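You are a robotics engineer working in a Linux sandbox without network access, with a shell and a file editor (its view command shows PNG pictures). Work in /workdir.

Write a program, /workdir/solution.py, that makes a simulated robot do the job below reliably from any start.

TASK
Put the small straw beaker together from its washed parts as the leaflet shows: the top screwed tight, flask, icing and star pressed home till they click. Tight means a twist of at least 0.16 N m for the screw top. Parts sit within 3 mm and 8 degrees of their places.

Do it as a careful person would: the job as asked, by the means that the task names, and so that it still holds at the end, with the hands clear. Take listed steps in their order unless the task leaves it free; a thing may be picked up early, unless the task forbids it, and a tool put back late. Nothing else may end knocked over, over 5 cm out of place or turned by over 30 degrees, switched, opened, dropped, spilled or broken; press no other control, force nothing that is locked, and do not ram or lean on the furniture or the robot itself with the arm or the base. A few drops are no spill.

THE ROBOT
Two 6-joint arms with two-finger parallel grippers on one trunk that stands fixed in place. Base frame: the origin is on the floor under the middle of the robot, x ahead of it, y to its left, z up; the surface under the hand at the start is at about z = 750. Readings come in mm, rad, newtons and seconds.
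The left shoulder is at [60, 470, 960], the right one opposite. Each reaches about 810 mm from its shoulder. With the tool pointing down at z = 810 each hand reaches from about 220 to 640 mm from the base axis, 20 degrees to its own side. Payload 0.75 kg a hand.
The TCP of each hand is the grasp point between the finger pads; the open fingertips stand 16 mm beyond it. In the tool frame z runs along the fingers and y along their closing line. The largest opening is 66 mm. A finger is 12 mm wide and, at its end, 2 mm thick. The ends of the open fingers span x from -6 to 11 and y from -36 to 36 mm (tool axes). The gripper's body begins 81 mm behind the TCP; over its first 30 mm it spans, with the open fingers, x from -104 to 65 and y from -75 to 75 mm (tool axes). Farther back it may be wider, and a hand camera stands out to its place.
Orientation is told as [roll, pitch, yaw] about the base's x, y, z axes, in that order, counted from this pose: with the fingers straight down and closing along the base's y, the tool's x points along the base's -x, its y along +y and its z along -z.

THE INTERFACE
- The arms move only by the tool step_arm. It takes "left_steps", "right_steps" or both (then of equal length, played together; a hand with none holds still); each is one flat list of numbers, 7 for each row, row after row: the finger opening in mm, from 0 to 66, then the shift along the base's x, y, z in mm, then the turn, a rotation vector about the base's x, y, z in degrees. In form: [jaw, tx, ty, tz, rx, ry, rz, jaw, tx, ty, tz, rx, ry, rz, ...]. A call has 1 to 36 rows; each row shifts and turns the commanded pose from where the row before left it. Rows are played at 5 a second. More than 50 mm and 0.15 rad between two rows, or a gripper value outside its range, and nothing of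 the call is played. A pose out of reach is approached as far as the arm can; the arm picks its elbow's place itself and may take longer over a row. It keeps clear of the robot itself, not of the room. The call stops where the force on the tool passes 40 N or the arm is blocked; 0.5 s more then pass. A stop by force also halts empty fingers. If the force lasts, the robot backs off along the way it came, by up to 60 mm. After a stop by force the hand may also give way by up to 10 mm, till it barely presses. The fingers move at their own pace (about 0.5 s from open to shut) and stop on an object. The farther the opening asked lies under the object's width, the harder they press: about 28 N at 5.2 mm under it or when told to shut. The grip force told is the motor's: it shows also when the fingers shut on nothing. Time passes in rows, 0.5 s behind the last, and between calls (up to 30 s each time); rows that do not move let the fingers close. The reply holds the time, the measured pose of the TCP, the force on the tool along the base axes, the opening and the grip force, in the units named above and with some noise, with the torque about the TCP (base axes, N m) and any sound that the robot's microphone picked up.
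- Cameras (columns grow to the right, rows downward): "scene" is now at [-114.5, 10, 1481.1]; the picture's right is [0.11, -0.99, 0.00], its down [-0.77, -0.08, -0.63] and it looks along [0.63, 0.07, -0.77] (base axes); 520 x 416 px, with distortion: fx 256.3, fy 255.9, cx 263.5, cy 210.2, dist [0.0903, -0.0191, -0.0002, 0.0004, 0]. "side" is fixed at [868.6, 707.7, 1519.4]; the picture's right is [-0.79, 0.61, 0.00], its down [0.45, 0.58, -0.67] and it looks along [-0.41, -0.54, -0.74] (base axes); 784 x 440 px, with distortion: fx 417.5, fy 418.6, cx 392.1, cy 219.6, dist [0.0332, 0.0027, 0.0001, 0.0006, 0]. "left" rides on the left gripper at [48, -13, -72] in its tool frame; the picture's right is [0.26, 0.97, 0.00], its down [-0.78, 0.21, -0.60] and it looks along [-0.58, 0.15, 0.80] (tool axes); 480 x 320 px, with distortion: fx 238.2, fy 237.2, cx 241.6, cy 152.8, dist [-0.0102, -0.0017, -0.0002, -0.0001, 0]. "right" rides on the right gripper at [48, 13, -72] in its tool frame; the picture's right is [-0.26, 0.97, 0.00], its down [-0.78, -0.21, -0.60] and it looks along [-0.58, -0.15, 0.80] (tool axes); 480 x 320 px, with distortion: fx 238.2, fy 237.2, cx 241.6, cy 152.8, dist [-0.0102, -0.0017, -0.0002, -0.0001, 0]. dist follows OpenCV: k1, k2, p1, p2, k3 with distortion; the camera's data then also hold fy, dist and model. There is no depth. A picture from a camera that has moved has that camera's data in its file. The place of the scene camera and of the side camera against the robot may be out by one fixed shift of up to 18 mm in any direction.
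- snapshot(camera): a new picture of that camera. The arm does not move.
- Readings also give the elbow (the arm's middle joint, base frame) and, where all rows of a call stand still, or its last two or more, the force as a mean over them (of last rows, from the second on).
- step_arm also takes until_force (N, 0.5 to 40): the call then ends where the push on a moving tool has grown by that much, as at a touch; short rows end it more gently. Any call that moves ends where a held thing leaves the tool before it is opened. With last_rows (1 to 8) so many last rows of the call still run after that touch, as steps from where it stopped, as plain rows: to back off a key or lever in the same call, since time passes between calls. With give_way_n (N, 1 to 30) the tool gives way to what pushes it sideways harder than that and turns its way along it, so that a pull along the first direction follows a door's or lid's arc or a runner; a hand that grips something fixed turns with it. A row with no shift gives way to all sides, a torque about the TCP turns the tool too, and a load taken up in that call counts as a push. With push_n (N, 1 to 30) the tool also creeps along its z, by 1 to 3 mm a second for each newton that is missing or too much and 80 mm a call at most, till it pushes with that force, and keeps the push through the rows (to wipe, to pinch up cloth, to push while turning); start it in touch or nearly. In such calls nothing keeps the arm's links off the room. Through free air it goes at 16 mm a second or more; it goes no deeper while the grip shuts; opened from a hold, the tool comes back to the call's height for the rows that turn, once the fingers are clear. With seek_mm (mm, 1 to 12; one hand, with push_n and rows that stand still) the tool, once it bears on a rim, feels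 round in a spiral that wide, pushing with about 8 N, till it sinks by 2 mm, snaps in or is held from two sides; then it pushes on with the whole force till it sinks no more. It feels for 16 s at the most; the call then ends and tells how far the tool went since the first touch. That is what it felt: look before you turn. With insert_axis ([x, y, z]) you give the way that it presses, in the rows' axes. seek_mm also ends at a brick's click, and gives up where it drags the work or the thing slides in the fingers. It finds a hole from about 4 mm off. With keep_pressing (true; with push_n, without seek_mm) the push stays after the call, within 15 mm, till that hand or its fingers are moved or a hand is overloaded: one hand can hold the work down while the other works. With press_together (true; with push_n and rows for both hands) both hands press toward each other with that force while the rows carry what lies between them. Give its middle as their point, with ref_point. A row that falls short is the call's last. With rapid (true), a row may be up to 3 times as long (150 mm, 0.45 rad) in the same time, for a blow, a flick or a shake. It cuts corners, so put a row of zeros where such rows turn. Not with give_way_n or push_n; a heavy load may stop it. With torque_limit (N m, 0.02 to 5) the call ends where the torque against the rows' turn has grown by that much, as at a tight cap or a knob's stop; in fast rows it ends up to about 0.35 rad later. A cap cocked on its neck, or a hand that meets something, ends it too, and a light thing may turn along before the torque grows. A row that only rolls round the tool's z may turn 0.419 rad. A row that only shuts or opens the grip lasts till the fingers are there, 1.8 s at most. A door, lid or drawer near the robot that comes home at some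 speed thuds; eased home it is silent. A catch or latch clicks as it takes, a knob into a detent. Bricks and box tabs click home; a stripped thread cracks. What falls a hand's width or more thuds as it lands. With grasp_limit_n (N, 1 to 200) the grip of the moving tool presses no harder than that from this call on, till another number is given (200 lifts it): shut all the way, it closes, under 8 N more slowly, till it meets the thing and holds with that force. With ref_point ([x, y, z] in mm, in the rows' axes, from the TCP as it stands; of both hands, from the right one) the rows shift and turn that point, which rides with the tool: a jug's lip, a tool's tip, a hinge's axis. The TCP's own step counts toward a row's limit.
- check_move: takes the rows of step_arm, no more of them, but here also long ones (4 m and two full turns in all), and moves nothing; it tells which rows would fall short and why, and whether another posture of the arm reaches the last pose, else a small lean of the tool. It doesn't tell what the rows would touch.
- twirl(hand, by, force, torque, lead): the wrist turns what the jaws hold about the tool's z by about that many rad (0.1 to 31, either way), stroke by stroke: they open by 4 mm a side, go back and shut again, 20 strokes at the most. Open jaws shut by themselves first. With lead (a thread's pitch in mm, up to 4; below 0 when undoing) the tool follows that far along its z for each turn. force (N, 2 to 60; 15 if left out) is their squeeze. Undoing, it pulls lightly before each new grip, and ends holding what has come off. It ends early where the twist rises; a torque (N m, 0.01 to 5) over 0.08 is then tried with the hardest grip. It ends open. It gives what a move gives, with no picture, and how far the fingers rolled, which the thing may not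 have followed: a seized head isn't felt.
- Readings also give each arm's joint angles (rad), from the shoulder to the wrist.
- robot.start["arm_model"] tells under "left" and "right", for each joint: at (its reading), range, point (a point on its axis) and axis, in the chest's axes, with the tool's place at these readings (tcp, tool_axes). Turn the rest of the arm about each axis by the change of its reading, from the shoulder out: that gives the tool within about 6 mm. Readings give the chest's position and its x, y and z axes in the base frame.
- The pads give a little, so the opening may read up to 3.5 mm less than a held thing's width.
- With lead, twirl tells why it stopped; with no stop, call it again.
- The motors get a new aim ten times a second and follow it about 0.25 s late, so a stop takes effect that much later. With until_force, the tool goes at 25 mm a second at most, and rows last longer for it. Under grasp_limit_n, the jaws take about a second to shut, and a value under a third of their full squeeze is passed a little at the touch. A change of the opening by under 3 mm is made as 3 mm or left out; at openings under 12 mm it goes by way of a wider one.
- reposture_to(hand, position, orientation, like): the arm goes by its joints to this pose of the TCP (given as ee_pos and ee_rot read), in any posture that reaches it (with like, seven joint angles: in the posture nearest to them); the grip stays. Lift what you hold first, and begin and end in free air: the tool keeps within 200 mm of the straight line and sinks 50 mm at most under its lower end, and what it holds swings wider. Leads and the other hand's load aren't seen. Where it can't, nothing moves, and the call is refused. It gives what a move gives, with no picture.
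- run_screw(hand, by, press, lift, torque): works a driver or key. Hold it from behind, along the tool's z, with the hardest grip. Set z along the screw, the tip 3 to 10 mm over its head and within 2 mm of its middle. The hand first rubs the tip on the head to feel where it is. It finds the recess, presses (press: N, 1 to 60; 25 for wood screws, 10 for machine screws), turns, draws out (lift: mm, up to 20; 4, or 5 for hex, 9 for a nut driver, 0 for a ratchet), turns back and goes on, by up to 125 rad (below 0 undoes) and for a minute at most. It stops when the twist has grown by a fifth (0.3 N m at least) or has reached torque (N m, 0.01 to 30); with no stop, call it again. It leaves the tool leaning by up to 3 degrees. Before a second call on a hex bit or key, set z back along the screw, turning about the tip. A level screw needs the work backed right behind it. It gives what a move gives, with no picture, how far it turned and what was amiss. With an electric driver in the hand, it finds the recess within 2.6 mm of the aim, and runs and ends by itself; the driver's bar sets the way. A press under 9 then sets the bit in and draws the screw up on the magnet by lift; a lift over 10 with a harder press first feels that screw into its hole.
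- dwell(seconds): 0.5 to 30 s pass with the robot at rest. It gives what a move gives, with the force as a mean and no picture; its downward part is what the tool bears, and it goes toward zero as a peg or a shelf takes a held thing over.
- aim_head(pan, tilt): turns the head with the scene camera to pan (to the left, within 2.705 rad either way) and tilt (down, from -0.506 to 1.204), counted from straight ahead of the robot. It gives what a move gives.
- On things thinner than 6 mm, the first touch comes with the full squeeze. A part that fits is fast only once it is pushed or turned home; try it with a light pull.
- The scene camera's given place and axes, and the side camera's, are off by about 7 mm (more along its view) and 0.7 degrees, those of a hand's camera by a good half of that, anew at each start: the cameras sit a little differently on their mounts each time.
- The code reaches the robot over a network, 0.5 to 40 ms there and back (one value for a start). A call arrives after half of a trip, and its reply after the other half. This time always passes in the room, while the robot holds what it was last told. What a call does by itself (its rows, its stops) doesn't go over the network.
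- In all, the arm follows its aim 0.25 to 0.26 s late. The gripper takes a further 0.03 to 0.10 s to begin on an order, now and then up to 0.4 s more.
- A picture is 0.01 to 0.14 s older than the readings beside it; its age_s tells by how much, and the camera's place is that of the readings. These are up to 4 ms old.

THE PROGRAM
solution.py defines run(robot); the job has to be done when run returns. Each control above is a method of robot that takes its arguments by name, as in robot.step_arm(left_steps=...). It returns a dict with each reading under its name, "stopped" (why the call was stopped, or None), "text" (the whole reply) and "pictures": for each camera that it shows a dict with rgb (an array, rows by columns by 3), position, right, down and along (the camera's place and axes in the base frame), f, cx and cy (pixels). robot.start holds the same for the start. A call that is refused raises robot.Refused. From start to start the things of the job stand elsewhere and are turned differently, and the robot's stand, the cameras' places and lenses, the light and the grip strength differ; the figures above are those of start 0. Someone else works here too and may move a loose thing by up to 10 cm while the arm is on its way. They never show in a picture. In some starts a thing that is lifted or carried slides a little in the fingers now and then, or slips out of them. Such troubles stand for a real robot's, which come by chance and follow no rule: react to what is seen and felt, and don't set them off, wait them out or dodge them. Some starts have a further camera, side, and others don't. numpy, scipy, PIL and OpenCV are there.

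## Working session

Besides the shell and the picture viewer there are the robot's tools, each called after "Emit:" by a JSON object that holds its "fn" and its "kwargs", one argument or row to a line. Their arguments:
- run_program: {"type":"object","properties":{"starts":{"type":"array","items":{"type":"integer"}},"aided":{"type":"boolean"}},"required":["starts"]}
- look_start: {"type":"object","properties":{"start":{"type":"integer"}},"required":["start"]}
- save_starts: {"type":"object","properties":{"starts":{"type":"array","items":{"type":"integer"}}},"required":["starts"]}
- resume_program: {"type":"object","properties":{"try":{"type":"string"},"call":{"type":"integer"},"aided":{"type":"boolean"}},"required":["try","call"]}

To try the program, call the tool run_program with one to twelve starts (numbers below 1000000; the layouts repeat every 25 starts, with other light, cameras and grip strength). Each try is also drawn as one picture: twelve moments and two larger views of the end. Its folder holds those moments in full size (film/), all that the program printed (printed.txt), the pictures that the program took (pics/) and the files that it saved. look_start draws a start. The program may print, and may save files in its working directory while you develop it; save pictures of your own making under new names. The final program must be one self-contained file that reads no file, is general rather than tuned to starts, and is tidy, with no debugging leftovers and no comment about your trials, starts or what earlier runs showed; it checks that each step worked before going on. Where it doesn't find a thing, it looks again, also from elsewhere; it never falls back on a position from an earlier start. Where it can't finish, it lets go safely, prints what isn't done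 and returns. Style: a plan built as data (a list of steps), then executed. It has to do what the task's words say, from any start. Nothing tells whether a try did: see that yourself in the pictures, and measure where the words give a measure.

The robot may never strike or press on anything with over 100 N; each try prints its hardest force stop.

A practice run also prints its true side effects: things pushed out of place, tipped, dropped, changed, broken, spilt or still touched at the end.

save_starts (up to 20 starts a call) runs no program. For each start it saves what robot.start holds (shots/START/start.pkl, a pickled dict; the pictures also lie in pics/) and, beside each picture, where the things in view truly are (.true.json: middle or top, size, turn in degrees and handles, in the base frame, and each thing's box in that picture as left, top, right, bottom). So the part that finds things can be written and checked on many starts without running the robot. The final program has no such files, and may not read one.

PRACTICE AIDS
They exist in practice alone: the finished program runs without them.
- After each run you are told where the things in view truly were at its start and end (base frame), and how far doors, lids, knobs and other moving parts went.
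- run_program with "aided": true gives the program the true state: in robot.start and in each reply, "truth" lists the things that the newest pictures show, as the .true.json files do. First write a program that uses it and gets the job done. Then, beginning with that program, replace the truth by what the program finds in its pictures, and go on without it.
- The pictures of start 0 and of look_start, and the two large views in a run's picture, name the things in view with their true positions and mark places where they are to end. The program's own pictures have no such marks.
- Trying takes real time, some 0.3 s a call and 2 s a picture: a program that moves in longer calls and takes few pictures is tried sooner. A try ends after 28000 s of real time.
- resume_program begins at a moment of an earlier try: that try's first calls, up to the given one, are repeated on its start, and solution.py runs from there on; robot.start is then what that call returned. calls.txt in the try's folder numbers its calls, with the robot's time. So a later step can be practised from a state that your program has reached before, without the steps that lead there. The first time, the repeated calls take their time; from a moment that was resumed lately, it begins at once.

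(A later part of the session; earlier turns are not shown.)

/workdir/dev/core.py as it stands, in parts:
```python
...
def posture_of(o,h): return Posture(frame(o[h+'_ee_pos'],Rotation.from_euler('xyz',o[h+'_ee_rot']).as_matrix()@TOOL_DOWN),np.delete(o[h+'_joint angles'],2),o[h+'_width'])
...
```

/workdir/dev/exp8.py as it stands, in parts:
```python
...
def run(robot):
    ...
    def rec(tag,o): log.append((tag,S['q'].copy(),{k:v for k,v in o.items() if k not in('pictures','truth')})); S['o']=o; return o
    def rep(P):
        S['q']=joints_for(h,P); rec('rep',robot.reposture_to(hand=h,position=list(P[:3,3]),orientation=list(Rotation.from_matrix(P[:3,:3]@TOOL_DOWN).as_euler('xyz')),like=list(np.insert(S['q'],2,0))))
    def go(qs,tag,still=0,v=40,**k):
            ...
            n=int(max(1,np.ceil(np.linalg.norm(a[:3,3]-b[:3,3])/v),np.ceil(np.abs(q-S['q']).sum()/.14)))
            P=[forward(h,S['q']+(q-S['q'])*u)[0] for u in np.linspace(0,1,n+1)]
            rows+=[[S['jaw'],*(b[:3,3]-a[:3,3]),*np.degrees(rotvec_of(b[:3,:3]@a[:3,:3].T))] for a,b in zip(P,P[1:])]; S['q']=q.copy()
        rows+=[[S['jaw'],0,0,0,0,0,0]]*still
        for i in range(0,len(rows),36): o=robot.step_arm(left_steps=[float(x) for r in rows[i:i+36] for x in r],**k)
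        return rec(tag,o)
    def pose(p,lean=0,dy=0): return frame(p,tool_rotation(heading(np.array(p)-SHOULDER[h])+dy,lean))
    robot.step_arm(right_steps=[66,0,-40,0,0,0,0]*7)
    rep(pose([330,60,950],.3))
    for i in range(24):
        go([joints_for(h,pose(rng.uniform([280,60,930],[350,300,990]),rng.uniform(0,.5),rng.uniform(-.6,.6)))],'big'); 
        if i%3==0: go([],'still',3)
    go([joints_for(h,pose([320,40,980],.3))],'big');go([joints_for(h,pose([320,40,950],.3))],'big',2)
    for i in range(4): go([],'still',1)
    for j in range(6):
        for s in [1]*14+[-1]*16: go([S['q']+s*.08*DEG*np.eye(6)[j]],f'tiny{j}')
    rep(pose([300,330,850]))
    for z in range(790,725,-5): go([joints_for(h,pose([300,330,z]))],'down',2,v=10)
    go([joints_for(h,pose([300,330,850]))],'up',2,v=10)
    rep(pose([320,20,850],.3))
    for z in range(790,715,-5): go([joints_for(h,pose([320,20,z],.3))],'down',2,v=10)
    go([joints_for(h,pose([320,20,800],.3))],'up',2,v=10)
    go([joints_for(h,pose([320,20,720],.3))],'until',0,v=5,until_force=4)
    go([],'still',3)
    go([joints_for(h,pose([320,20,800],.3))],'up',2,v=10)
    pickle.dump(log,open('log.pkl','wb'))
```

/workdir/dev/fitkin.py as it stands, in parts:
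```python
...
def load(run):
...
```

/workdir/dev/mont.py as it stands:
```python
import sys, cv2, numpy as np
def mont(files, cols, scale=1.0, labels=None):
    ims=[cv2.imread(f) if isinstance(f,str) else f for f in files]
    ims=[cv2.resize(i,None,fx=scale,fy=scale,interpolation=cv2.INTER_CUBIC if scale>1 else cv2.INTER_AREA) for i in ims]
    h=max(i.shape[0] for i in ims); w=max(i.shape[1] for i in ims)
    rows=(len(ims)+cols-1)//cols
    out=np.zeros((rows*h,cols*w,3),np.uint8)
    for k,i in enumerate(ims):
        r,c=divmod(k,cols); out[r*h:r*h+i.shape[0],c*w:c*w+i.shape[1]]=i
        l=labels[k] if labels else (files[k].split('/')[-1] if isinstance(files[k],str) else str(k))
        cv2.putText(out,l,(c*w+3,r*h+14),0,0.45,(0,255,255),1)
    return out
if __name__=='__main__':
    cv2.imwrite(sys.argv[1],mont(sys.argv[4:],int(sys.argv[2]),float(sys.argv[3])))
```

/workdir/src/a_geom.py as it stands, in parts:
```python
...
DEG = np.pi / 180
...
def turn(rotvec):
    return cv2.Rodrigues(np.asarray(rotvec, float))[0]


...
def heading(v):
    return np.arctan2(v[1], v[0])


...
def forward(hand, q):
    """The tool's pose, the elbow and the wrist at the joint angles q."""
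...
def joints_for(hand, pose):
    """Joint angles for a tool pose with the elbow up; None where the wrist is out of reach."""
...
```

```bash
cd /workdir; cat > dev/an8.py <<'E'
from core import *
import sys
L=pickle.load(open(sys.argv[1],'rb')); h='left'
qc=np.array([q for t,q,o in L]); qr=np.array([joints_for(h,posture_of(o,h).pose) for t,q,o in L]); qj=np.array([posture_of(o,h).joints for t,q,o in L])
lag=np.degrees(qc-qr); d=np.degrees(np.diff(qc,axis=0,prepend=qc[:1])); tags=np.array([t for t,q,o in L])
for j in range(6):
    up=lag[(d[:,j]>1.5)&(tags=='big'),j]; dn=lag[(d[:,j]<-1.5)&(tags=='big'),j]; print(j,'up %.2f±%.2f dn %.2f±%.2f'%(up.mean(),up.std(),dn.mean(),dn.std()))
for j in range(6):
    k=np.flatnonzero(tags==f'tiny{j}'); print(j,np.degrees(qr[k,j]-qr[k[0]-1,j]),'others',np.degrees(qr[k].std(0)))
for i in range(len(L)):
    t,q,o=L[i]
    if t in('rep','down','up','until') or (t=='still' and (i>30 or i<8)): print(t,round(o['t'],1),forward(h,q)[0][:3,3],o['left_ee_pos'],lag[i],o['left_ft_force'],o['stopped'])
print(L[-3][2]['text'])
E
python dev/an8.py runs/009_start0/log.pkl
```

```text
0 up 0.21±0.06 dn -0.22±0.15
1 up -0.14±0.23 dn -1.13±0.22
2 up -0.05±0.17 dn -1.19±0.25
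3 up 0.22±0.12 dn -0.10±0.12
4 up 0.23±0.16 dn -0.22±0.19
5 up 0.24±0.30 dn -0.31±0.21
0 [-0.01  0.15  0.16  0.18  0.47  0.5   0.53  0.53  0.66  0.68  0.79  0.97  1.    1.14  1.16  1.15  1.15  1.15  1.14  1.07  1.05  1.04  0.9   0.78  0.72  0.7   0.49  0.27
  0.22  0.21] others [0.37 0.1  0.05 0.12 0.16 0.17]
1 [-0.01 -0.    0.01 -0.04 -0.02 -0.01  0.05  0.02  0.51  0.5   0.5   0.49  0.88  0.9   0.91  0.91  0.91  0.86  0.85  0.85  0.84  0.88  0.89  0.83  0.87  0.81  0.82  0.82
  0.78  0.78] others [0.03 0.37 0.08 0.12 0.22 0.08]
2 [-0.04 -0.05 -0.06 -0.01 -0.01  0.26  0.29  0.6   0.65  0.64  0.64  0.86  0.99  0.97  0.94  0.85  0.84  0.82  0.81  0.83  0.8   0.73  0.46  0.43  0.27  0.26  0.25  0.29
 -0.13 -0.07] others [0.03 0.1  0.36 0.15 0.2  0.07]
3 [-0.04 -0.04 -0.04 -0.04 -0.04 -0.04  0.37  0.37  0.25  0.26  0.5   0.5   0.5   0.65  0.65  0.65  0.65  0.63  0.63  0.38  0.4   0.4   0.41  0.41  0.41 -0.17 -0.31 -0.31
 -0.31 -0.31] others [0.03 0.07 0.06 0.33 0.07 0.07]
4 [ 0.01  0.03 -0.27 -0.27 -0.27  0.24  0.24  0.23  0.25  0.24  0.24  0.24  0.95  0.97  0.93  0.93  1.04  1.07  0.29  0.28  0.28  0.26  0.25  0.27  0.1   0.1   0.25  0.27
 -0.26 -0.26] others [0.02 0.03 0.07 0.1  0.39 0.04]
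5 [0.01 0.38 0.38 0.38 0.38 0.39 0.61 0.61 0.61 0.85 0.85 0.86 1.07 1.07 1.08 1.08 1.07 1.07 1.07 1.07 1.07 0.9  0.9  0.9  0.9  0.91 0.89 0.59 0.6  0.58] others [0.01 0.03 0.06 0.07 0.03 0.29]
rep 3.3 [330.  60. 950.] [330.5, 62.8, 946.0] [ 0.23 -0.39 -0.02 -0.01 -0.57 -0.57] [0.3, -0.9, 0.3] None
still 6.4 [324.59 124.75 932.46] [321.6, 125.3, 927.6] [-0.21 -0.38 -0.4  -0.13  0.01  0.11] [-0.3, 0.5, 1.5] None
still 18.8 [292.3  267.16 962.49] [291.2, 266.8, 955.6] [-0.13 -1.2  -0.08 -0.1  -0.05  0.02] [1.9, -1.6, 0.2] None
still 89.5 [320.  40. 950.] [320.5, 42.5, 946.6] [ 0.25 -0.16 -0.32 -0.16 -0.1   0.17] [0.4, 0.0, -0.1] None
still 90.2 [320.  40. 950.] [320.5, 42.5, 946.5] [ 0.25 -0.1  -0.45 -0.17  0.09  0.17] [0.3, -0.1, 0.1] None
still 90.9 [320.  40. 950.] [320.4, 42.6, 946.3] [ 0.25 -0.15 -0.39 -0.16 -0.03  0.16] [0.7, -0.6, 1.5] None
still 91.6 [320.  40. 950.] [320.2, 42.7, 946.2] [ 0.23 -0.12 -0.46 -0.16  0.    0.15] [0.4, -0.3, 1.3] None
rep 221.8 [300. 330. 850.] [297.9, 330.2, 844.9] [-0.27 -1.16  0.14  0.16 -0.18 -0.04] [1.3, -1.0, -0.2] None
down 223.9 [300. 330. 790.] [299.4, 329.3, 789.3] [-0.19 -0.24  0.16  0.   -0.21  0.15] [0.0, -0.6, 1.3] None
down 225.0 [300. 330. 785.] [299.3, 329.4, 784.1] [-0.18 -0.26  0.13  0.   -0.16  0.16] [-0.2, 0.3, 1.6] None
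down 226.1 [300. 330. 780.] [299.5, 329.2, 778.9] [-0.19 -0.31  0.15  0.   -0.07  0.03] [0.1, -0.6, 1.1] None
down 227.2 [300. 330. 775.] [299.2, 329.5, 773.7] [-0.17 -0.32  0.11  0.   -0.07  0.05] [-0.5, 0.4, 0.8] None
down 228.4 [300. 330. 770.] [299.6, 329.6, 769.9] [-0.11 -0.09  0.14  0.   -0.28  0.11] [0.0, -1.2, 1.3] None
down 229.5 [300. 330. 765.] [299.4, 330.0, 765.9] [-0.06  0.13  0.11  0.   -0.52  0.16] [-0.9, 0.0, 10.0] None
down 230.6 [300. 330. 760.] [299.6, 330.0, 765.6] [-0.04  1.14  0.02  0.   -1.28  0.18] [-4.8, 4.0, 34.4] None
down 231.5 [300. 330. 755.] [300.1, 331.0, 766.3] [ 0.27  2.37 -0.08 -0.25 -2.29  0.43] [-0.1, 0.4, 0.6] stopped in row 2 (left hand): the force on the tool passed its limit at 54 N (the readings are from after the stop); the commanded pose is now the measured one
down 232.6 [300. 330. 750.] [300.2, 331.0, 765.9] [ 0.28  3.33 -0.1  -0.25 -3.23  0.44] [-6.3, 5.6, 20.8] None
down 233.8 [300. 330. 745.] [300.1, 331.0, 766.1] [ 0.27  4.39 -0.08 -0.25 -4.42  0.43] [-0.6, 0.6, 7.3] stopped in row 3 (left hand): the force on the tool passed its limit at 40 N (the readings are from after the stop); the commanded pose is now the measured one
down 234.9 [300. 330. 740.] [300.2, 331.1, 765.9] [ 0.3   5.44 -0.22 -0.25 -5.22  0.46] [-6.0, 3.4, 21.8] None
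down 236.0 [300. 330. 735.] [300.1, 331.1, 766.1] [ 0.33  6.56 -0.33 -0.37 -6.23  0.49] [-0.7, -0.2, 7.6] stopped in row 3 (left hand): the force on the tool passed its limit at 42 N (the readings are from after the stop); the commanded pose is now the measured one
down 237.1 [300. 330. 730.] [300.2, 331.0, 765.9] [ 0.32  7.57 -0.41 -0.37 -7.17  0.48] [-3.7, 3.3, 19.8] None
up 240.4 [300. 330. 850.] [298.0, 332.5, 873.9] [ 0.4   3.35  1.94 -0.28 -6.38  0.4 ] [0.1, -0.2, -2.5] None
rep 242.0 [320.  20. 850.] [316.2, 26.6, 840.1] [-0.   -0.57 -0.77  0.02 -0.55 -0.07] [-1.9, 2.5, 0.5] None
down 244.1 [320.  20. 790.] [318.2, 21.4, 785.5] [-0.08 -0.52  0.12 -0.08 -0.4  -0.17] [0.6, 0.0, 0.9] None
down 245.2 [320.  20. 785.] [317.9, 21.6, 779.4] [-0.1  -0.63  0.09 -0.07 -0.31 -0.19] [-0.4, -0.1, 1.3] None
down 246.3 [320.  20. 780.] [318.0, 21.7, 775.0] [-0.08 -0.54  0.04 -0.08 -0.3  -0.17] [0.8, 0.2, 1.0] None
down 247.4 [320.  20. 775.] [317.8, 22.4, 771.0] [-0.06 -0.38  0.01 -0.1  -0.6  -0.13] [-1.6, 3.1, 8.1] None
down 248.5 [320.  20. 770.] [317.8, 22.3, 770.9] [-0.06  0.21  0.05 -0.09 -1.23 -0.14] [-4.3, 6.8, 15.6] None
down 249.6 [320.  20. 765.] [317.9, 22.2, 770.8] [-0.06  0.82  0.03 -0.09 -1.77 -0.14] [-7.5, 12.3, 24.2] None
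down 250.7 [320.  20. 760.] [317.9, 22.1, 770.7] [-0.07  1.43  0.03 -0.09 -2.38 -0.14] [-9.8, 16.1, 32.6] None
down 251.6 [320.  20. 755.] [317.8, 22.5, 771.0] [-0.    2.2  -0.23 -0.34 -2.77  0.12] [-1.2, 3.0, 5.9] stopped in row 2 (left hand): the force on the tool passed its limit at 49 N (the readings are from after the stop); the commanded pose is now the measured one
down 252.7 [320.  20. 750.] [317.9, 22.3, 771.1] [-0.02  2.83 -0.22 -0.27 -3.41 -0.06] [-3.9, 5.5, 6.5] None
down 253.8 [320.  20. 745.] [318.1, 21.7, 770.9] [-0.01  3.45 -0.33 -0.38 -3.69  0.04] [-4.6, 8.1, 14.3] None
down 254.9 [320.  20. 740.] [318.1, 21.6, 770.8] [-0.02  4.11 -0.45 -0.38 -4.18  0.03] [-7.6, 14.1, 22.6] None
down 256.1 [320.  20. 735.] [318.2, 21.6, 770.7] [-0.    4.76 -0.53 -0.38 -4.74  0.05] [-11.3, 19.0, 30.0] None
down 257.0 [320.  20. 730.] [318.0, 21.9, 771.0] [-0.02  5.48 -0.64 -0.31 -5.47 -0.14] [-1.1, 1.0, 1.3] stopped in row 3 (left hand): the force on the tool passed its limit at 43 N (the readings are from after the stop); the commanded pose is now the measured one
down 258.1 [320.  20. 725.] [318.1, 21.8, 771.0] [-0.02  6.14 -0.73 -0.31 -6.04 -0.13] [-3.4, 6.1, 6.4] None
down 259.2 [320.  20. 720.] [318.1, 21.7, 770.9] [-0.02  6.81 -0.86 -0.31 -6.58 -0.14] [-3.8, 8.8, 15.1] None
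up 261.7 [320.  20. 800.] [317.1, 24.2, 829.0] [ 0.04  3.2   1.15 -0.33 -6.13  0.02] [-0.1, 1.0, -1.6] None
until 265.8 [320.  20. 720.] [320.7, 17.9, 771.2] [ 0.01  6.53 -0.46 -0.28 -5.72 -0.02] [0.2, -0.1, 1.0] stopped in row 16 (left hand): the force on the tool changed by as much as was asked; the commanded pose now lies on the row's line, as far along as the tool got
still 266.9 [320.  20. 720.] [320.5, 18.1, 771.2] [-0.    6.53 -0.43 -0.27 -5.86 -0.04] [1.6, -1.8, 0.4] None
up 269.4 [320.  20. 800.] [318.0, 23.7, 840.8] [ 0.08  4.27  1.86 -0.26 -7.85 -0.01] [0.2, -0.2, -1.6] None
t: 265.8
left_ee_pos: [320.7, 17.9, 771.2]
left_ee_rot: [-0.004, -0.306, -1.042]
left_ft_force: [0.2, -0.1, 1.0]
left_wrist_torque: [-0.1, -0.04, 0.0]
left_width: 0.0
left_gripper_force: 0.0
left_joint angles: [1.047, 0.675, 0.0, 1.604, 0.003, 0.559, 0.0]
left_elbow: [177.0, 266.9, 1157.0]
right_ee_pos: [322.6, -420.0, 1049.5]
right_ee_rot: [0.002, 0.014, 0.005]
right_ft_force: [-0.8, -0.5, 0.7]
right_wrist_torque: [0.01, 0.03, 0.02]
right_width: 66.1
right_gripper_force: 0.0
right_joint angles: [0.185, -0.293, 0.0, 1.915, 0.003, 1.534, 0.18]
right_elbow: [30.9, -475.0, 1264.1]
left joints allow a turn about the tool's z of: [2.967, -2.967]
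chest position: [0.1, 0.0, 959.8]
chest axes: [[1.0, 0.0, 0.0], [0.0, 1.0, 0.0], [0.0, 0.0, 1.0]]
head pan, tilt: [0.108, 0.883]
stops so far: 5, the hardest at 54 N
stopped in row 16 (left hand): the force on the tool changed by as much as was asked; the commanded pose now lies on the row's line, as far along as the tool got
```

```bash
cd /workdir; cat > dev/an8b.py <<'E'
from core import *
L=pickle.load(open('runs/009_start0/log.pkl','rb')); h='left'
tags=np.array([t for t,q,o in L])
for j in (0,2,4):
    k=np.flatnonzero(tags==f'tiny{j}'); q0=posture_of(L[k[0]-1][2],h); c0=forward(h,L[k[0]-1][1])[0]; A=turn(-L[k[0]][1][0]*Z)
    print(j)
    for i in k[:24]:
        p=posture_of(L[i][2],h); print(A.T@(forward(h,L[i][1])[0]-c0)[:3,3],A.T@(p.pose-q0.pose)[:3,3],np.degrees(p.joints-q0.joints),A.T@(forward(h,p.joints)[0]-p.pose)[:3,3])
E
python dev/an8b.py
```

```text
0
[ 0.  -0.7  0. ] [-0.22  0.02 -0.4 ] [0.   0.   0.   0.   0.   0.06] [-0.01  0.06 -0.11]
[ 0.  -1.4  0. ] [-0.14 -1.2  -0.6 ] [ 0.17  0.    0.   -0.11 -0.11  0.29] [0.29 0.11 0.2 ]
[-0.  -2.1  0. ] [-0.33 -1.32 -0.8 ] [ 0.17  0.    0.11 -0.11 -0.11  0.29] [-0.08  0.23 -0.29]
[-0.   -2.81  0.  ] [-0.29 -1.46 -0.9 ] [ 0.17  0.    0.11 -0.11 -0.11  0.29] [-0.11  0.37 -0.19]
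[-0.01 -3.51  0.  ] [-1.09 -2.96 -2.8 ] [ 0.46  0.17  0.11 -0.29  0.11  0.46] [-0.13 -0.12 -0.01]
[-0.01 -4.21  0.  ] [-1.52 -3.29 -3.  ] [ 0.46  0.17  0.11 -0.29  0.29  0.46] [-0.28  0.21  0.02]
[-0.02 -4.91  0.  ] [-1.45 -3.56 -3.1 ] [ 0.57  0.29  0.11 -0.29  0.29  0.46] [-0.38 -0.51 -0.87]
[-0.02 -5.61  0.  ] [-0.68 -4.03 -2.9 ] [ 0.57  0.29  0.11 -0.23  0.    0.34] [-0.2  -0.22 -0.8 ]
[-0.03 -6.31  0.  ] [-0.22 -5.01 -2.8 ] [ 0.69  0.29  0.11 -0.23 -0.11  0.34] [-0.28 -0.24 -0.79]
[-0.04 -7.02  0.  ] [-0.18 -5.14 -2.9 ] [ 0.69  0.29  0.11 -0.11 -0.17  0.34] [-0.12 -0.44 -0.63]
[-0.05 -7.72  0.  ] [-0.49 -6.24 -2.9 ] [ 0.8   0.29  0.11 -0.11 -0.11  0.34] [-0.01 -0.34 -0.69]
[-0.06 -8.42  0.  ] [-0.34 -7.73 -3.1 ] [ 0.97  0.29  0.11 -0.11 -0.11  0.34] [-0.18 -0.35 -0.49]
[-0.07 -9.12  0.  ] [-0.33 -8.09 -3.1 ] [ 0.97  0.29  0.11 -0.11 -0.11  0.34] [-0.19  0.01 -0.49]
[-0.08 -9.82  0.  ] [-0.86 -9.17 -3.2 ] [ 1.09  0.29  0.11 -0.11  0.    0.34] [-0.06  0.1  -0.5 ]
[-0.07 -9.12  0.  ] [-0.88 -9.4  -3.2 ] [ 1.09  0.29  0.11 -0.11  0.    0.34] [-0.04  0.32 -0.5 ]
[-0.06 -8.42  0.  ] [-0.88 -9.4  -3.3 ] [ 1.09  0.29  0.11 -0.11  0.    0.29] [-0.04  0.32 -0.4 ]
[-0.05 -7.72  0.  ] [-1.24 -9.41 -3.4 ] [ 1.09  0.29  0.11 -0.11  0.11  0.29] [-0.06  0.34 -0.41]
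[-0.04 -7.02  0.  ] [-1.24 -9.41 -3.4 ] [ 1.09  0.29  0.11 -0.11  0.11  0.29] [-0.06  0.34 -0.41]
[-0.03 -6.31  0.  ] [-1.19 -9.33 -3.4 ] [ 1.09  0.29  0.11 -0.11  0.11  0.29] [-0.11  0.25 -0.41]
[-0.02 -5.61  0.  ] [-1.18 -8.74 -3.4 ] [ 1.09  0.29  0.11 -0.11  0.11  0.17] [-0.12 -0.33 -0.41]
[-0.02 -4.91  0.  ] [-1.13 -8.66 -3.5 ] [ 1.09  0.29  0.11 -0.11  0.11  0.17] [-0.17 -0.41 -0.31]
[-0.01 -4.21  0.  ] [-1.97 -8.5  -3.8 ] [ 1.09  0.29  0.11 -0.11  0.4   0.17] [-0.29 -0.56 -0.28]
[-0.01 -3.51  0.  ] [-1.97 -7.34 -3.7 ] [ 0.86  0.29  0.11 -0.11  0.4   0.17] [-0.27  0.27 -0.38]
[-0.   -2.81  0.  ] [-0.9  -6.34 -3.5 ] [ 0.8   0.29  0.11 -0.11  0.11  0.17] [-0.37 -0.23 -0.31]
2
[-0.38  0.   -0.49] [0.05 0.09 0.2 ] [ 0.   -0.11  0.    0.    0.    0.  ] [-0.08 -0.13  0.26]
[-0.76 -0.   -0.97] [0.05 0.09 0.3 ] [ 0.   -0.11  0.    0.    0.    0.  ] [-0.08 -0.13  0.16]
[-1.15  0.   -1.46] [0.05 0.09 0.4 ] [ 0.   -0.11  0.    0.    0.    0.  ] [-0.08 -0.13  0.06]
[-1.53  0.   -1.94] [ 0.22 -0.02  0.6 ] [ 0.   -0.11  0.    0.   -0.11  0.  ] [ 0.14 -0.03 -0.03]
[-1.91  0.   -2.42] [ 0.22 -0.02  0.6 ] [ 0.   -0.11  0.    0.   -0.11  0.  ] [ 0.14 -0.03 -0.03]
[-2.3   0.   -2.91] [-0.5  -0.05 -1.1 ] [ 0.   -0.11  0.4   0.   -0.34  0.  ] [-0.37  0.   -0.48]
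[-2.68  0.   -3.39] [-0.64 -0.08 -1.  ] [ 0.   -0.11  0.4   0.   -0.4   0.  ] [-0.04  0.03 -0.53]
[-3.07  0.   -3.87] [-1.27 -0.16 -2.2 ] [ 0.   -0.23  0.63  0.   -0.63  0.  ] [0.27 0.12 0.52]
[-3.45  0.   -4.35] [-2.36  0.73 -2.6 ] [ 0.   -0.23  0.74 -0.17 -0.34  0.  ] [-0.18 -0.28 -0.  ]
[-3.84  0.   -4.83] [-2.36  0.73 -2.5 ] [ 0.   -0.23  0.74 -0.17 -0.34  0.  ] [-0.18 -0.28 -0.1 ]
[-4.23 -0.   -5.32] [-2.36  0.73 -2.5 ] [ 0.   -0.23  0.74 -0.17 -0.34  0.  ] [-0.18 -0.28 -0.1 ]
[-4.62  0.   -5.8 ] [-2.64  0.67 -3.8 ] [ 0.   -0.23  0.92 -0.17 -0.52  0.  ] [-0.19 -0.21  0.34]
[-5.01  0.   -6.27] [-4.54  0.42 -3.9 ] [ 0.   -0.23  0.92 -0.11  0.    0.  ] [-0.03 -0.13 -0.01]
[-5.4   0.   -6.75] [-4.54  0.42 -3.8 ] [ 0.   -0.23  0.92 -0.11  0.    0.  ] [-0.03 -0.13 -0.11]
[-5.01  0.   -6.27] [-4.46  0.37 -3.7 ] [ 0.   -0.23  0.92 -0.11  0.    0.  ] [-0.11 -0.08 -0.21]
[-4.62  0.   -5.8 ] [-4.99  0.46 -3.7 ] [ 0.   -0.23  0.92 -0.11  0.17  0.  ] [-0.16 -0.17 -0.35]
[-4.23 -0.   -5.32] [-4.99  0.46 -3.6 ] [ 0.   -0.34  0.92 -0.11  0.17  0.  ] [-0.11 -0.17  0.53]
[-3.84  0.   -4.83] [-3.64 -0.01 -3.1 ] [ 0.   -0.34  0.92  0.   -0.23  0.  ] [-0.1  -0.03  0.38]
[-3.45  0.   -4.35] [-3.64 -0.01 -3.  ] [ 0.   -0.34  0.92  0.   -0.23  0.  ] [-0.1  -0.03  0.28]
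[-3.07  0.   -3.87] [-3.77 -0.05 -2.8 ] [ 0.   -0.34  0.8   0.   -0.11  0.  ] [ 0.22 -0.    0.65]
[-2.68  0.   -3.39] [-3.72  0.04 -2.6 ] [ 0.   -0.34  0.8   0.   -0.11  0.  ] [ 0.17 -0.09  0.45]
[-2.3   0.   -2.91] [-3.64 -0.01 -2.2 ] [ 0.   -0.34  0.8   0.   -0.11  0.  ] [ 0.09 -0.03  0.05]
[-1.91  0.   -2.42] [-2.95  0.16 -0.4 ] [ 0.   -0.34  0.4   0.    0.17  0.  ] [ 0.44 -0.2   0.34]
[-1.53  0.   -1.94] [-2.73  0.14 -0.1 ] [ 0.   -0.34  0.4   0.    0.17  0.  ] [ 0.22 -0.18  0.04]
4
[-0.27  0.   -0.08] [ 0.09 -0.05  0.  ] [0. 0. 0. 0. 0. 0.] [-0.39  0.17 -0.03]
[-0.53  0.   -0.17] [ 0.09 -0.05  0.1 ] [0. 0. 0. 0. 0. 0.] [-0.39  0.17 -0.13]
[-0.8   0.   -0.25] [ 0.45 -0.04  0.2 ] [ 0.    0.    0.    0.   -0.11  0.  ] [-0.36  0.15 -0.12]
[-1.07  0.   -0.33] [ 0.45 -0.04  0.2 ] [ 0.    0.    0.    0.   -0.23  0.  ] [ 0.02  0.15 -0.01]
[-1.33  0.   -0.41] [ 0.45 -0.04  0.2 ] [ 0.    0.    0.11  0.   -0.23  0.  ] [-0.54  0.15 -0.7 ]
[-1.6  0.  -0.5] [-1.2   0.14 -0.4 ] [0.   0.   0.11 0.   0.29 0.  ] [-0.63 -0.03 -0.58]
[-1.87  0.   -0.58] [-1.2   0.14 -0.4 ] [0.   0.   0.11 0.   0.29 0.  ] [-0.63 -0.03 -0.58]
[-2.13  0.   -0.66] [-1.29  0.2  -0.4 ] [0.   0.   0.11 0.   0.29 0.  ] [-0.54 -0.08 -0.58]
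[-2.4   0.   -0.74] [-1.29  0.2  -0.3 ] [0.   0.   0.11 0.   0.29 0.  ] [-0.54 -0.08 -0.68]
[-2.67  0.   -0.82] [-1.37  0.25 -0.3 ] [0.   0.   0.11 0.   0.29 0.  ] [-0.46 -0.13 -0.68]
[-2.93  0.   -0.9 ] [-1.37  0.25 -0.3 ] [0.   0.   0.11 0.   0.29 0.  ] [-0.46 -0.13 -0.68]
[-3.2   0.01 -0.98] [-1.37  0.25 -0.3 ] [0.   0.   0.11 0.   0.29 0.  ] [-0.46 -0.13 -0.68]
[-3.47  0.01 -1.06] [-3.64 -0.01 -0.8 ] [0.   0.   0.11 0.   0.97 0.  ] [-0.51  0.12 -0.8 ]
[-3.74  0.01 -1.14] [-3.64 -0.01 -0.7 ] [0.   0.   0.   0.   0.97 0.  ] [ 0.06  0.12 -0.22]
[-3.47  0.01 -1.06] [-3.5   0.02 -0.5 ] [0.   0.   0.   0.   0.97 0.  ] [-0.08  0.09 -0.42]
[-3.2   0.01 -0.98] [-3.5   0.02 -0.5 ] [0.   0.   0.   0.   0.97 0.  ] [-0.08  0.09 -0.42]
[-2.93  0.   -0.9 ] [-3.26  0.23  0.  ] [ 0.    0.   -0.11  0.    1.09  0.  ] [-0.15 -0.11 -0.35]
[-2.67  0.   -0.82] [-3.12  0.26  0.1 ] [ 0.    0.   -0.11  0.    1.09  0.  ] [-0.28 -0.15 -0.45]
[-2.4   0.   -0.74] [-0.65  0.28  0.6 ] [ 0.    0.   -0.11  0.    0.4   0.  ] [-0.44 -0.16 -0.33]
[-2.13  0.   -0.66] [-0.74  0.33  0.6 ] [ 0.    0.   -0.11  0.    0.4   0.  ] [-0.35 -0.21 -0.33]
[-1.87  0.   -0.58] [-0.74  0.33  0.6 ] [ 0.    0.   -0.11  0.    0.4   0.  ] [-0.35 -0.21 -0.33]
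[-1.6  0.  -0.5] [-0.79  0.24  0.5 ] [ 0.    0.   -0.11  0.    0.4   0.  ] [-0.3  -0.13 -0.23]
[-1.33  0.   -0.41] [-0.87  0.3   0.5 ] [ 0.   -0.11 -0.11  0.    0.4   0.  ] [-0.18 -0.18  0.77]
[-1.07  0.   -0.33] [-0.48  0.76  0.9 ] [ 0.   -0.11 -0.11 -0.17  0.17  0.  ] [ 0.19 -0.14  0.59]
```

```bash
cd /workdir; python - <<'E'
s=open('dev/exp8.py').read()
a=s.index("    rep(pose([330,60,950],.3))")
s=s[:a]+'''    rep(pose([330,60,950],.3))
    def to(p,lean,tag,still=0,v=40): return go([joints_for(h,pose(p,lean))],tag,still,v)
    def raw(rows,tag):
        o=robot.step_arm(left_steps=[float(x) for r in rows for x in [0,*r,0,0,0]]); return rec(tag+' '+str(np.round(np.sum(rows,0),2).tolist()),o)
    P=np.array([320,30,920.]); to(P,.3,'big',2)
    for i in range(8): raw([[0,0,10],[0,0,0],[0,0,-5],[0,0,-5],[0,0,0]],'again')
    for i in range(8): raw([[6,6,10],[0,0,0],[-3,-3,-5],[-3,-3,-5],[0,0,0]],'again2')
    for k in range(3):
        raw([[0,0,15],[0,0,15]],'lift')
        for i in range(10): raw([[0,0,-3]],'step')
    for k in range(14):
        T=P+rng.uniform(-3,3,3)
        for i in range(9):
            e=T-S['o']['left_ee_pos']; e[2]*=.5
            o=raw([e*.9],f'servo{k}'); log[-1]=(*log[-1][:2],dict(log[-1][2],err=T-o['left_ee_pos']))
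    pickle.dump(log,open('log.pkl','wb'))
'''
open('dev/exp9.py','w').write(s)
E
cat src/a_geom.py dev/exp9.py > solution.py; cat > dev/an9.py <<'E'
from core import *
import sys
L=pickle.load(open(sys.argv[1],'rb')); A=turn(heading([260,-440])*Z); P=np.array([320,30,920.])
for n in ('again ','again2','step'):
    print(n); print(np.array([A.T@(o['left_ee_pos']-P) for t,q,o in L if t.startswith(n)]).T.round(1))
for k in range(14):
    E=np.array([A.T@o['err'] for t,q,o in L if t.startswith(f'servo{k} ')]).T.round(1); print(E[0],E[1],E[2])
E
```

```text
(no output)
```

Emit:
{"fn": "run_program", "kwargs": {
  "starts": [0],
  "aided": true
}}

```text
start 0: the program ran to its end; ended at 142 s after 178 calls; force stops 0; side effects: none; picture: runs/010_start0/film.png
truly, at the start (base frame, mm): striped boot middle [393.0, 200.0, 767.0], turned -32.0 degrees; grip band middle [623.0, 553.0, 766.0], turned 165.0 degrees; handle collar middle [380.0, -79.0, 782.0], turned 105.0 degrees; fruit sieve middle [532.0, 298.0, 801.0], turned 67.0 degrees; seal ring middle [523.0, -30.0, 774.0], turned -95.0 degrees; straw middle [592.0, -226.0, 828.0], turned -95.0 degrees; carrying loop middle [515.0, -123.0, 774.0], turned -95.0 degrees; small flask middle [431.0, 482.0, 776.0], turned -87.0 degrees; screw top middle [542.0, 65.0, 770.0], turned 173.0 degrees; icing dome middle [528.0, 497.0, 759.0], turned -134.0 degrees; small star cap middle [374.0, -298.0, 757.0], turned 24.0 degrees; drying board middle [555.0, -128.0, 791.0], turned -95.0 degrees
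truly, at the end (base frame, mm): striped boot middle [393.0, 200.0, 767.0], turned -32.0 degrees; grip band middle [623.0, 553.0, 766.0], turned 165.0 degrees; handle collar middle [380.0, -79.0, 782.0], turned 105.0 degrees; fruit sieve middle [532.0, 298.0, 801.0], turned 67.0 degrees; seal ring middle [523.0, -30.0, 774.0], turned -95.0 degrees; straw middle [592.0, -226.0, 828.0], turned -95.0 degrees; carrying loop middle [515.0, -123.0, 774.0], turned -95.0 degrees; small flask middle [431.0, 482.0, 776.0], turned -87.0 degrees; screw top middle [542.0, 65.0, 770.0], turned 173.0 degrees; icing dome middle [528.0, 497.0, 759.0], turned -134.0 degrees; small star cap middle [374.0, -298.0, 757.0], turned 24.0 degrees; drying board middle [555.0, -128.0, 791.0], turned -95.0 degrees
```

```bash
cd /workdir; python dev/an9.py runs/010_start0/log.pkl
```

```text
again 
[[-3.1 -3.5 -2.6 -2.3 -2.4 -2.3 -2.2 -2.3]
 [ 1.2  1.2  1.2  1.1  1.   0.8  0.7  0.7]
 [-5.4 -5.6 -4.2 -4.  -4.4 -4.9 -5.  -5.2]]
again2
[[-2.1 -2.7 -2.6 -2.7 -2.5 -2.7 -2.8 -2.7]
 [ 1.8  2.1  1.7  2.4  2.1  2.7  2.8  1.9]
 [-5.8 -6.  -7.1 -7.2 -7.2 -7.2 -7.3 -7.6]]
step
[[-3.8 -2.4 -2.3 -2.2 -2.4 -2.6 -2.1 -1.9 -1.1 -1.7 -5.9 -3.8 -2.4 -3.2 -2.8 -2.9 -2.5 -2.6 -2.5 -2.4 -5.1 -4.1 -2.2 -1.9 -2.1 -1.8 -2.3 -2.4 -2.  -1.2]
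 [ 1.9  1.9  1.7  1.5  1.6  1.5  1.5  1.3  1.3  1.2  1.5  1.2  1.2  1.1  1.   1.   1.1  1.3  1.1  1.1  1.2  1.1  1.   1.   0.9  1.2  1.   0.8  0.8  0.7]
 [ 7.8  7.8  6.6  5.   2.9  1.6  0.1 -0.9 -2.1 -4.2  8.3  8.8  8.6  5.6  5.1  3.3  2.4  0.8 -1.3 -4.9  7.8  8.2  8.8  7.9  5.7  4.9  2.8  0.8 -1.8 -4.9]]
[ 3.9  1.7 -0.5 -0.7 -0.6 -0.5  0.1  0.3  1.3] [-0.6 -0.5 -0.7  0.3  0.4  0.4  0.3  0.3  0.3] [5.4 3.1 1.7 1.9 1.9 2.  2.  2.  1.8]
[-3.  -1.1 -0.1  0.9  1.9  2.5 -0.8 -1.8 -2.9] [-1.2 -0.1 -0.   0.1 -0.1 -0.1 -0.1 -0.1  0.4] [ 6.8  3.1  2.4  2.2  2.3  2.1 -3.3 -4.  -4.4]
[ 0.  -0.4  0.9  0.7  0.5  0.6  0.4  0.4 -0.3] [ 2.9  1.6 -0.3 -0.4 -0.4 -0.4 -0.4 -0.4 -0.8] [-3.7 -3.8 -1.6 -1.4 -1.4 -1.3 -1.3 -1.3 -1. ]
[-0.4 -1.3 -0.1  0.   0.1  0.1  0.2  0.1  0.2] [ 1.4  1.2  0.1  0.   0.   0.2  0.1  0.  -0. ] [-3.5 -2.6 -0.6 -0.4 -0.2  0.   0.2  0.3  0.4]
[ 3.3  0.  -0.4 -0.8 -0.8 -0.7 -0.7 -0.4  0.2] [-2.8 -2.5 -0.1  0.4  0.4  0.4  0.4  0.5  0.5] [4.6 3.  2.5 1.7 1.7 1.7 1.6 1.9 1.8]
[-1.2 -0.   0.1  0.5  1.   1.8  0.6  0.1 -0. ] [-0.3 -0.5 -0.5 -0.5 -0.4 -0.1  0.2 -0.   0.1] [ 3.6  2.   1.9  1.7  2.   1.9 -0.8 -1.5 -1.7]
[ 1.6 -0.4 -2.9 -2.2  0.7  0.7  0.7  1.   0.6] [-0.4  0.4  0.5  0.5  0.6  0.6  0.6  0.7  0.6] [-5.8 -7.6 -7.  -3.7  0.8  0.9  0.9  1.  -0.1]
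[-0.4 -0.1  0.3 -0.1 -0.1  0.1 -0.3 -0.4 -0.5] [ 0.3  0.2  0.2 -0.3 -0.3 -0.2 -0.4 -0.4 -0.4] [ 3.6  3.5  3.6  2.3  1.8  1.6  0.3  0.1 -0.1]
[ 1.6  0.7 -0.4 -0.7 -1.8 -1.6 -0.8 -0.2  0.2] [ 1.3  1.  -0.6 -0.5 -0.7 -0.8 -0.7 -0.7 -0.7] [ 0.2 -1.6 -3.1 -3.2 -3.4 -2.1  0.3  0.8  1.2]
[ 0.9  0.9  1.   1.3  0.7  0.4 -0.1 -0.2 -0.3] [ 2.   2.  -0.1 -0.2 -0.2 -0.3 -0.3 -0.4 -0.3] [ 0.8  0.8  0.8  0.9 -0.3 -0.6 -1.1 -1.2 -1.3]
[-0.4 -1.4 -1.9  0.2  0.5  0.4  0.9  1.2  0.5] [-2.8 -1.6 -0.1  0.   0.5  0.6  0.6  0.6  0.8] [-3.7 -3.3 -3.   0.8  1.1  1.3  1.4  1.5 -0.4]
[-0.2 -0.2 -0.5 -0.6 -0.6 -0.7 -0.7  0.1  0.1] [ 1.4  1.3 -0.4 -0.5 -0.5 -0.6 -0.6 -0.5 -0.5] [0.2 0.2 0.4 0.4 0.4 0.4 0.4 1.1 1.2]
[-0.4  1.1  2.5  0.4 -0.2 -0.3 -0.3 -0.5 -0.6] [-0.4 -0.2 -0.3  0.4  0.6  0.6  0.7  0.3  0.4] [ 7.   7.1  6.8  1.6  0.3  0.1 -0.1 -0.4 -0.6]
[ 0.5 -0.7 -1.9 -0.1 -0.2 -0.1  0.9  0.9  1.1] [-1.3 -1.  -1.2  0.6  0.7  0.6  0.6  0.6  0.6] [-4.4 -4.6 -5.  -1.1 -1.1 -1.1  0.4  0.4  0.3]
```

```bash
cd /workdir; cat > dev/truth.py <<'E'
from core import *
import json
NAMES=dict(boot='boot',band='band',collar='collar',sieve='sieve',seal='seal',straw='straw',loop='loop',flask='flask',top='screw top',icing='icing',star='star',board='board',leaflet='leaflet')
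def start_truth(s):
    D={}
    for f in sorted(glob.glob(f'/workdir/shots/{s%25}/pics/*.true.json')):
        j=json.load(open(f)); j=j if isinstance(j,list) else j.get('things',j)
        for t in j:
            for n in NAMES:
                if NAMES[n] in t['name']: D[n]=t
    return D
if __name__=='__main__':
    for s in range(25):
        D=start_truth(s); b=D['board']; R=turn(b['yaw']*DEG*Z)
        f=lambda n:(R.T@(np.array(D[n]['centre'])-b['centre']))[:2].round(0).astype(int).tolist() if n in D else None
        g=lambda n:'%s %d,%d'%(n[:3],*D[n]['centre'][:2]) if n in D else n+'?'
        print(s,f('seal'),f('loop'),f('straw'),*[g(n) for n in ('board','boot','flask','band','sieve','top','icing','collar','star')],'fy',D['flask']['yaw'],'st',D['star']['tilt'] if 'star' in D else '')
E
python dev/truth.py; cat > dev/v2.py <<'E'
from core import *
from mont import mont
L=pickle.load(open('runs/003_start1/log.pkl','rb'))
print([(t,list(o['pictures'])) for t,o in L if o['pictures']])
E
python dev/v2.py
```

```text
0 [-95, -40] [-1, -40] [94, 45] boa 555,-128 boo 393,200 fla 431,482 ban 623,553 sie 532,298 top 542,65 ici 528,497 col 380,-79 sta 374,-298 fy -87.0 st 93
1 [-95, -40] [-1, -40] [95, 45] boa 556,-63 boo 474,183 fla 677,631 ban 501,455 sie 603,363 top 408,279 ici 385,662 col 522,-237 sta 345,183 fy 65.0 st 93
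2 [-95, -41] [-1, -41] [96, 45] boa 479,-81 boo 506,286 fla 753,549 ban 498,465 sie 444,390 top 448,178 ici 467,566 col 583,-108 sta 521,25 fy 22.0 st 93
3 [-95, -41] [-1, -40] [95, 46] boa 545,-173 boo 483,243 fla 371,174 ban 367,336 sie 561,403 top 557,99 ici 578,294 col 658,-155 sta 347,-37 fy -115.0 st 93
4 [-95, -40] [-1, -40] [94, 46] boa 430,-147 boo 416,204 fla 320,563 ban 271,310 sie 399,396 top 308,133 ici 454,482 col 620,-186 sta 432,65 fy 79.0 st 93
5 [-95, -40] [-1, -40] [95, 45] boa 551,-100 boo 364,74 fla 484,195 ban 452,308 sie 475,515 top 470,81 ici 379,398 col 614,-266 sta 613,-119 fy -148.0 st 93
6 [-95, -40] [-1, -40] [95, 45] boa 550,-140 boo 339,48 fla 554,69 ban 530,342 sie 682,515 top 459,239 ici 438,446 col 433,-223 sta 686,-168 fy 163.0 st 93
7 [-95, -40] [-1, -40] [95, 45] boa 507,-111 boo 628,429 fla 576,200 ban 509,353 sie 563,592 top 479,167 ici 282,216 col 613,-332 sta 513,-109 fy -98.0 st 93
8 [-95, -40] [-1, -40] [95, 44] boa 503,-33 boo 512,182 fla 346,584 ban 400,305 sie 504,298 top 508,464 ici 555,630 col 456,-213 sta 348,9 fy -43.0 st 93
9 [-96, -40] [-1, -40] [95, 45] boa 573,-188 boo 538,272 fla 412,59 ban 375,195 sie 406,327 top 490,580 ici 572,502 col 426,-120 sta 584,-317 fy -92.0 st 95
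10 [-95, -40] [-1, -40] [95, 45] boa 550,-190 boo 438,216 fla 540,18 ban 387,412 sie 562,151 top 337,119 ici 569,407 col 690,-218 sta 370,-76 fy 15.0 st 93
11 [-94, -40] [-1, -39] [95, 45] boa 457,-114 boo 430,114 fla 592,257 ban 283,301 sie 693,484 top 527,442 ici 397,327 col 336,-18 sta 701,-221 fy 24.0 st 93
12 [-95, -41] [-1, -41] [95, 45] boa 417,-247 boo 444,330 fla 521,189 ban 372,208 sie 406,464 top 375,23 ici 570,390 col 578,-312 sta 440,-365 fy -101.0 st 93
13 [-95, -40] [-1, -40] [95, 45] boa 478,-181 boo 529,227 fla 530,51 ban 494,407 sie 424,210 top 307,247 ici 670,489 col 377,62 sta 680,-208 fy 3.0 st 93
14 [-95, -39] [-2, -39] [95, 45] boa 451,-145 boo 370,108 fla 599,264 ban 483,199 sie 522,104 top 361,372 ici 356,497 col 327,-213 sta 512,-181 fy 120.0 st 93
15 [-95, -40] [-1, -40] [95, 45] boa 558,-126 boo 480,352 fla 537,223 ban 441,524 sie 360,113 top 436,235 ici 343,389 col 388,-121 sta 538,81 fy 83.0 st 93
16 [-95, -39] [-1, -40] [95, 44] boa 470,-129 boo 571,98 fla 538,259 ban 396,218 sie 508,468 top 473,371 ici 364,382 col 365,32 sta 509,-331 fy -20.0 st 93
17 [-95, -39] [-1, -40] [95, 44] boa 481,-128 boo 552,202 fla 373,98 ban 439,276 sie 538,404 top 543,99 ici 600,539 col 333,-71 sta 679,-253 fy 16.0 st 93
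18 [-95, -39] [-1, -40] [95, 45] boa 549,-133 boo 550,150 fla 357,365 ban 574,259 sie 472,296 top 362,213 ici 644,398 col 692,-208 sta 326,-119 fy -154.0 st 93
19 [-95, -40] [-1, -40] [95, 45] boa 562,-196 boo 551,355 fla 363,264 ban 375,472 sie 529,174 top 668,405 ici 534,501 col 424,-319 sta 447,-30 fy 177.0 st 93
20 [-95, -40] [-2, -40] [94, 46] boa 534,-54 boo 582,293 fla 349,253 ban 345,512 sie 630,649 top 557,167 ici 519,510 col 669,-200 sta 375,56 fy -80.0 st 93
21 [-95, -40] [-1, -40] [95, 45] boa 560,-110 boo 505,480 fla 363,218 ban 495,651 sie 490,98 top 515,208 ici 389,466 col 399,28 sta 416,-148 fy -50.0 st 93
22 [-95, -40] [-1, -40] [96, 44] boa 554,-172 boo 580,254 fla 523,108 ban 380,145 sie 533,577 top 368,260 ici 534,346 col 377,-2 sta 417,-142 fy 80.0 st 93
23 [-96, -40] [-1, -40] [94, 45] boa 528,-152 boo 371,220 fla 572,339 ban 399,383 sie 540,454 top 541,179 ici 336,499 col 521,54 sta 671,-137 fy -43.0 st 93
24 [-94, -41] [0, -39] [95, 46] boa 389,-112 boo 419,449 fla 495,337 ban 323,624 sie 501,579 top 475,260 ici 418,592 col 497,115 sta 502,-52 fy -27.0 st 93
[('', ['left']), ('', ['left']), ('', ['left']), ('', ['left']), ('', ['left']), ('', ['left']), ('', ['left']), ('', ['left']), ('', ['left']), ('', ['left'])]
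```

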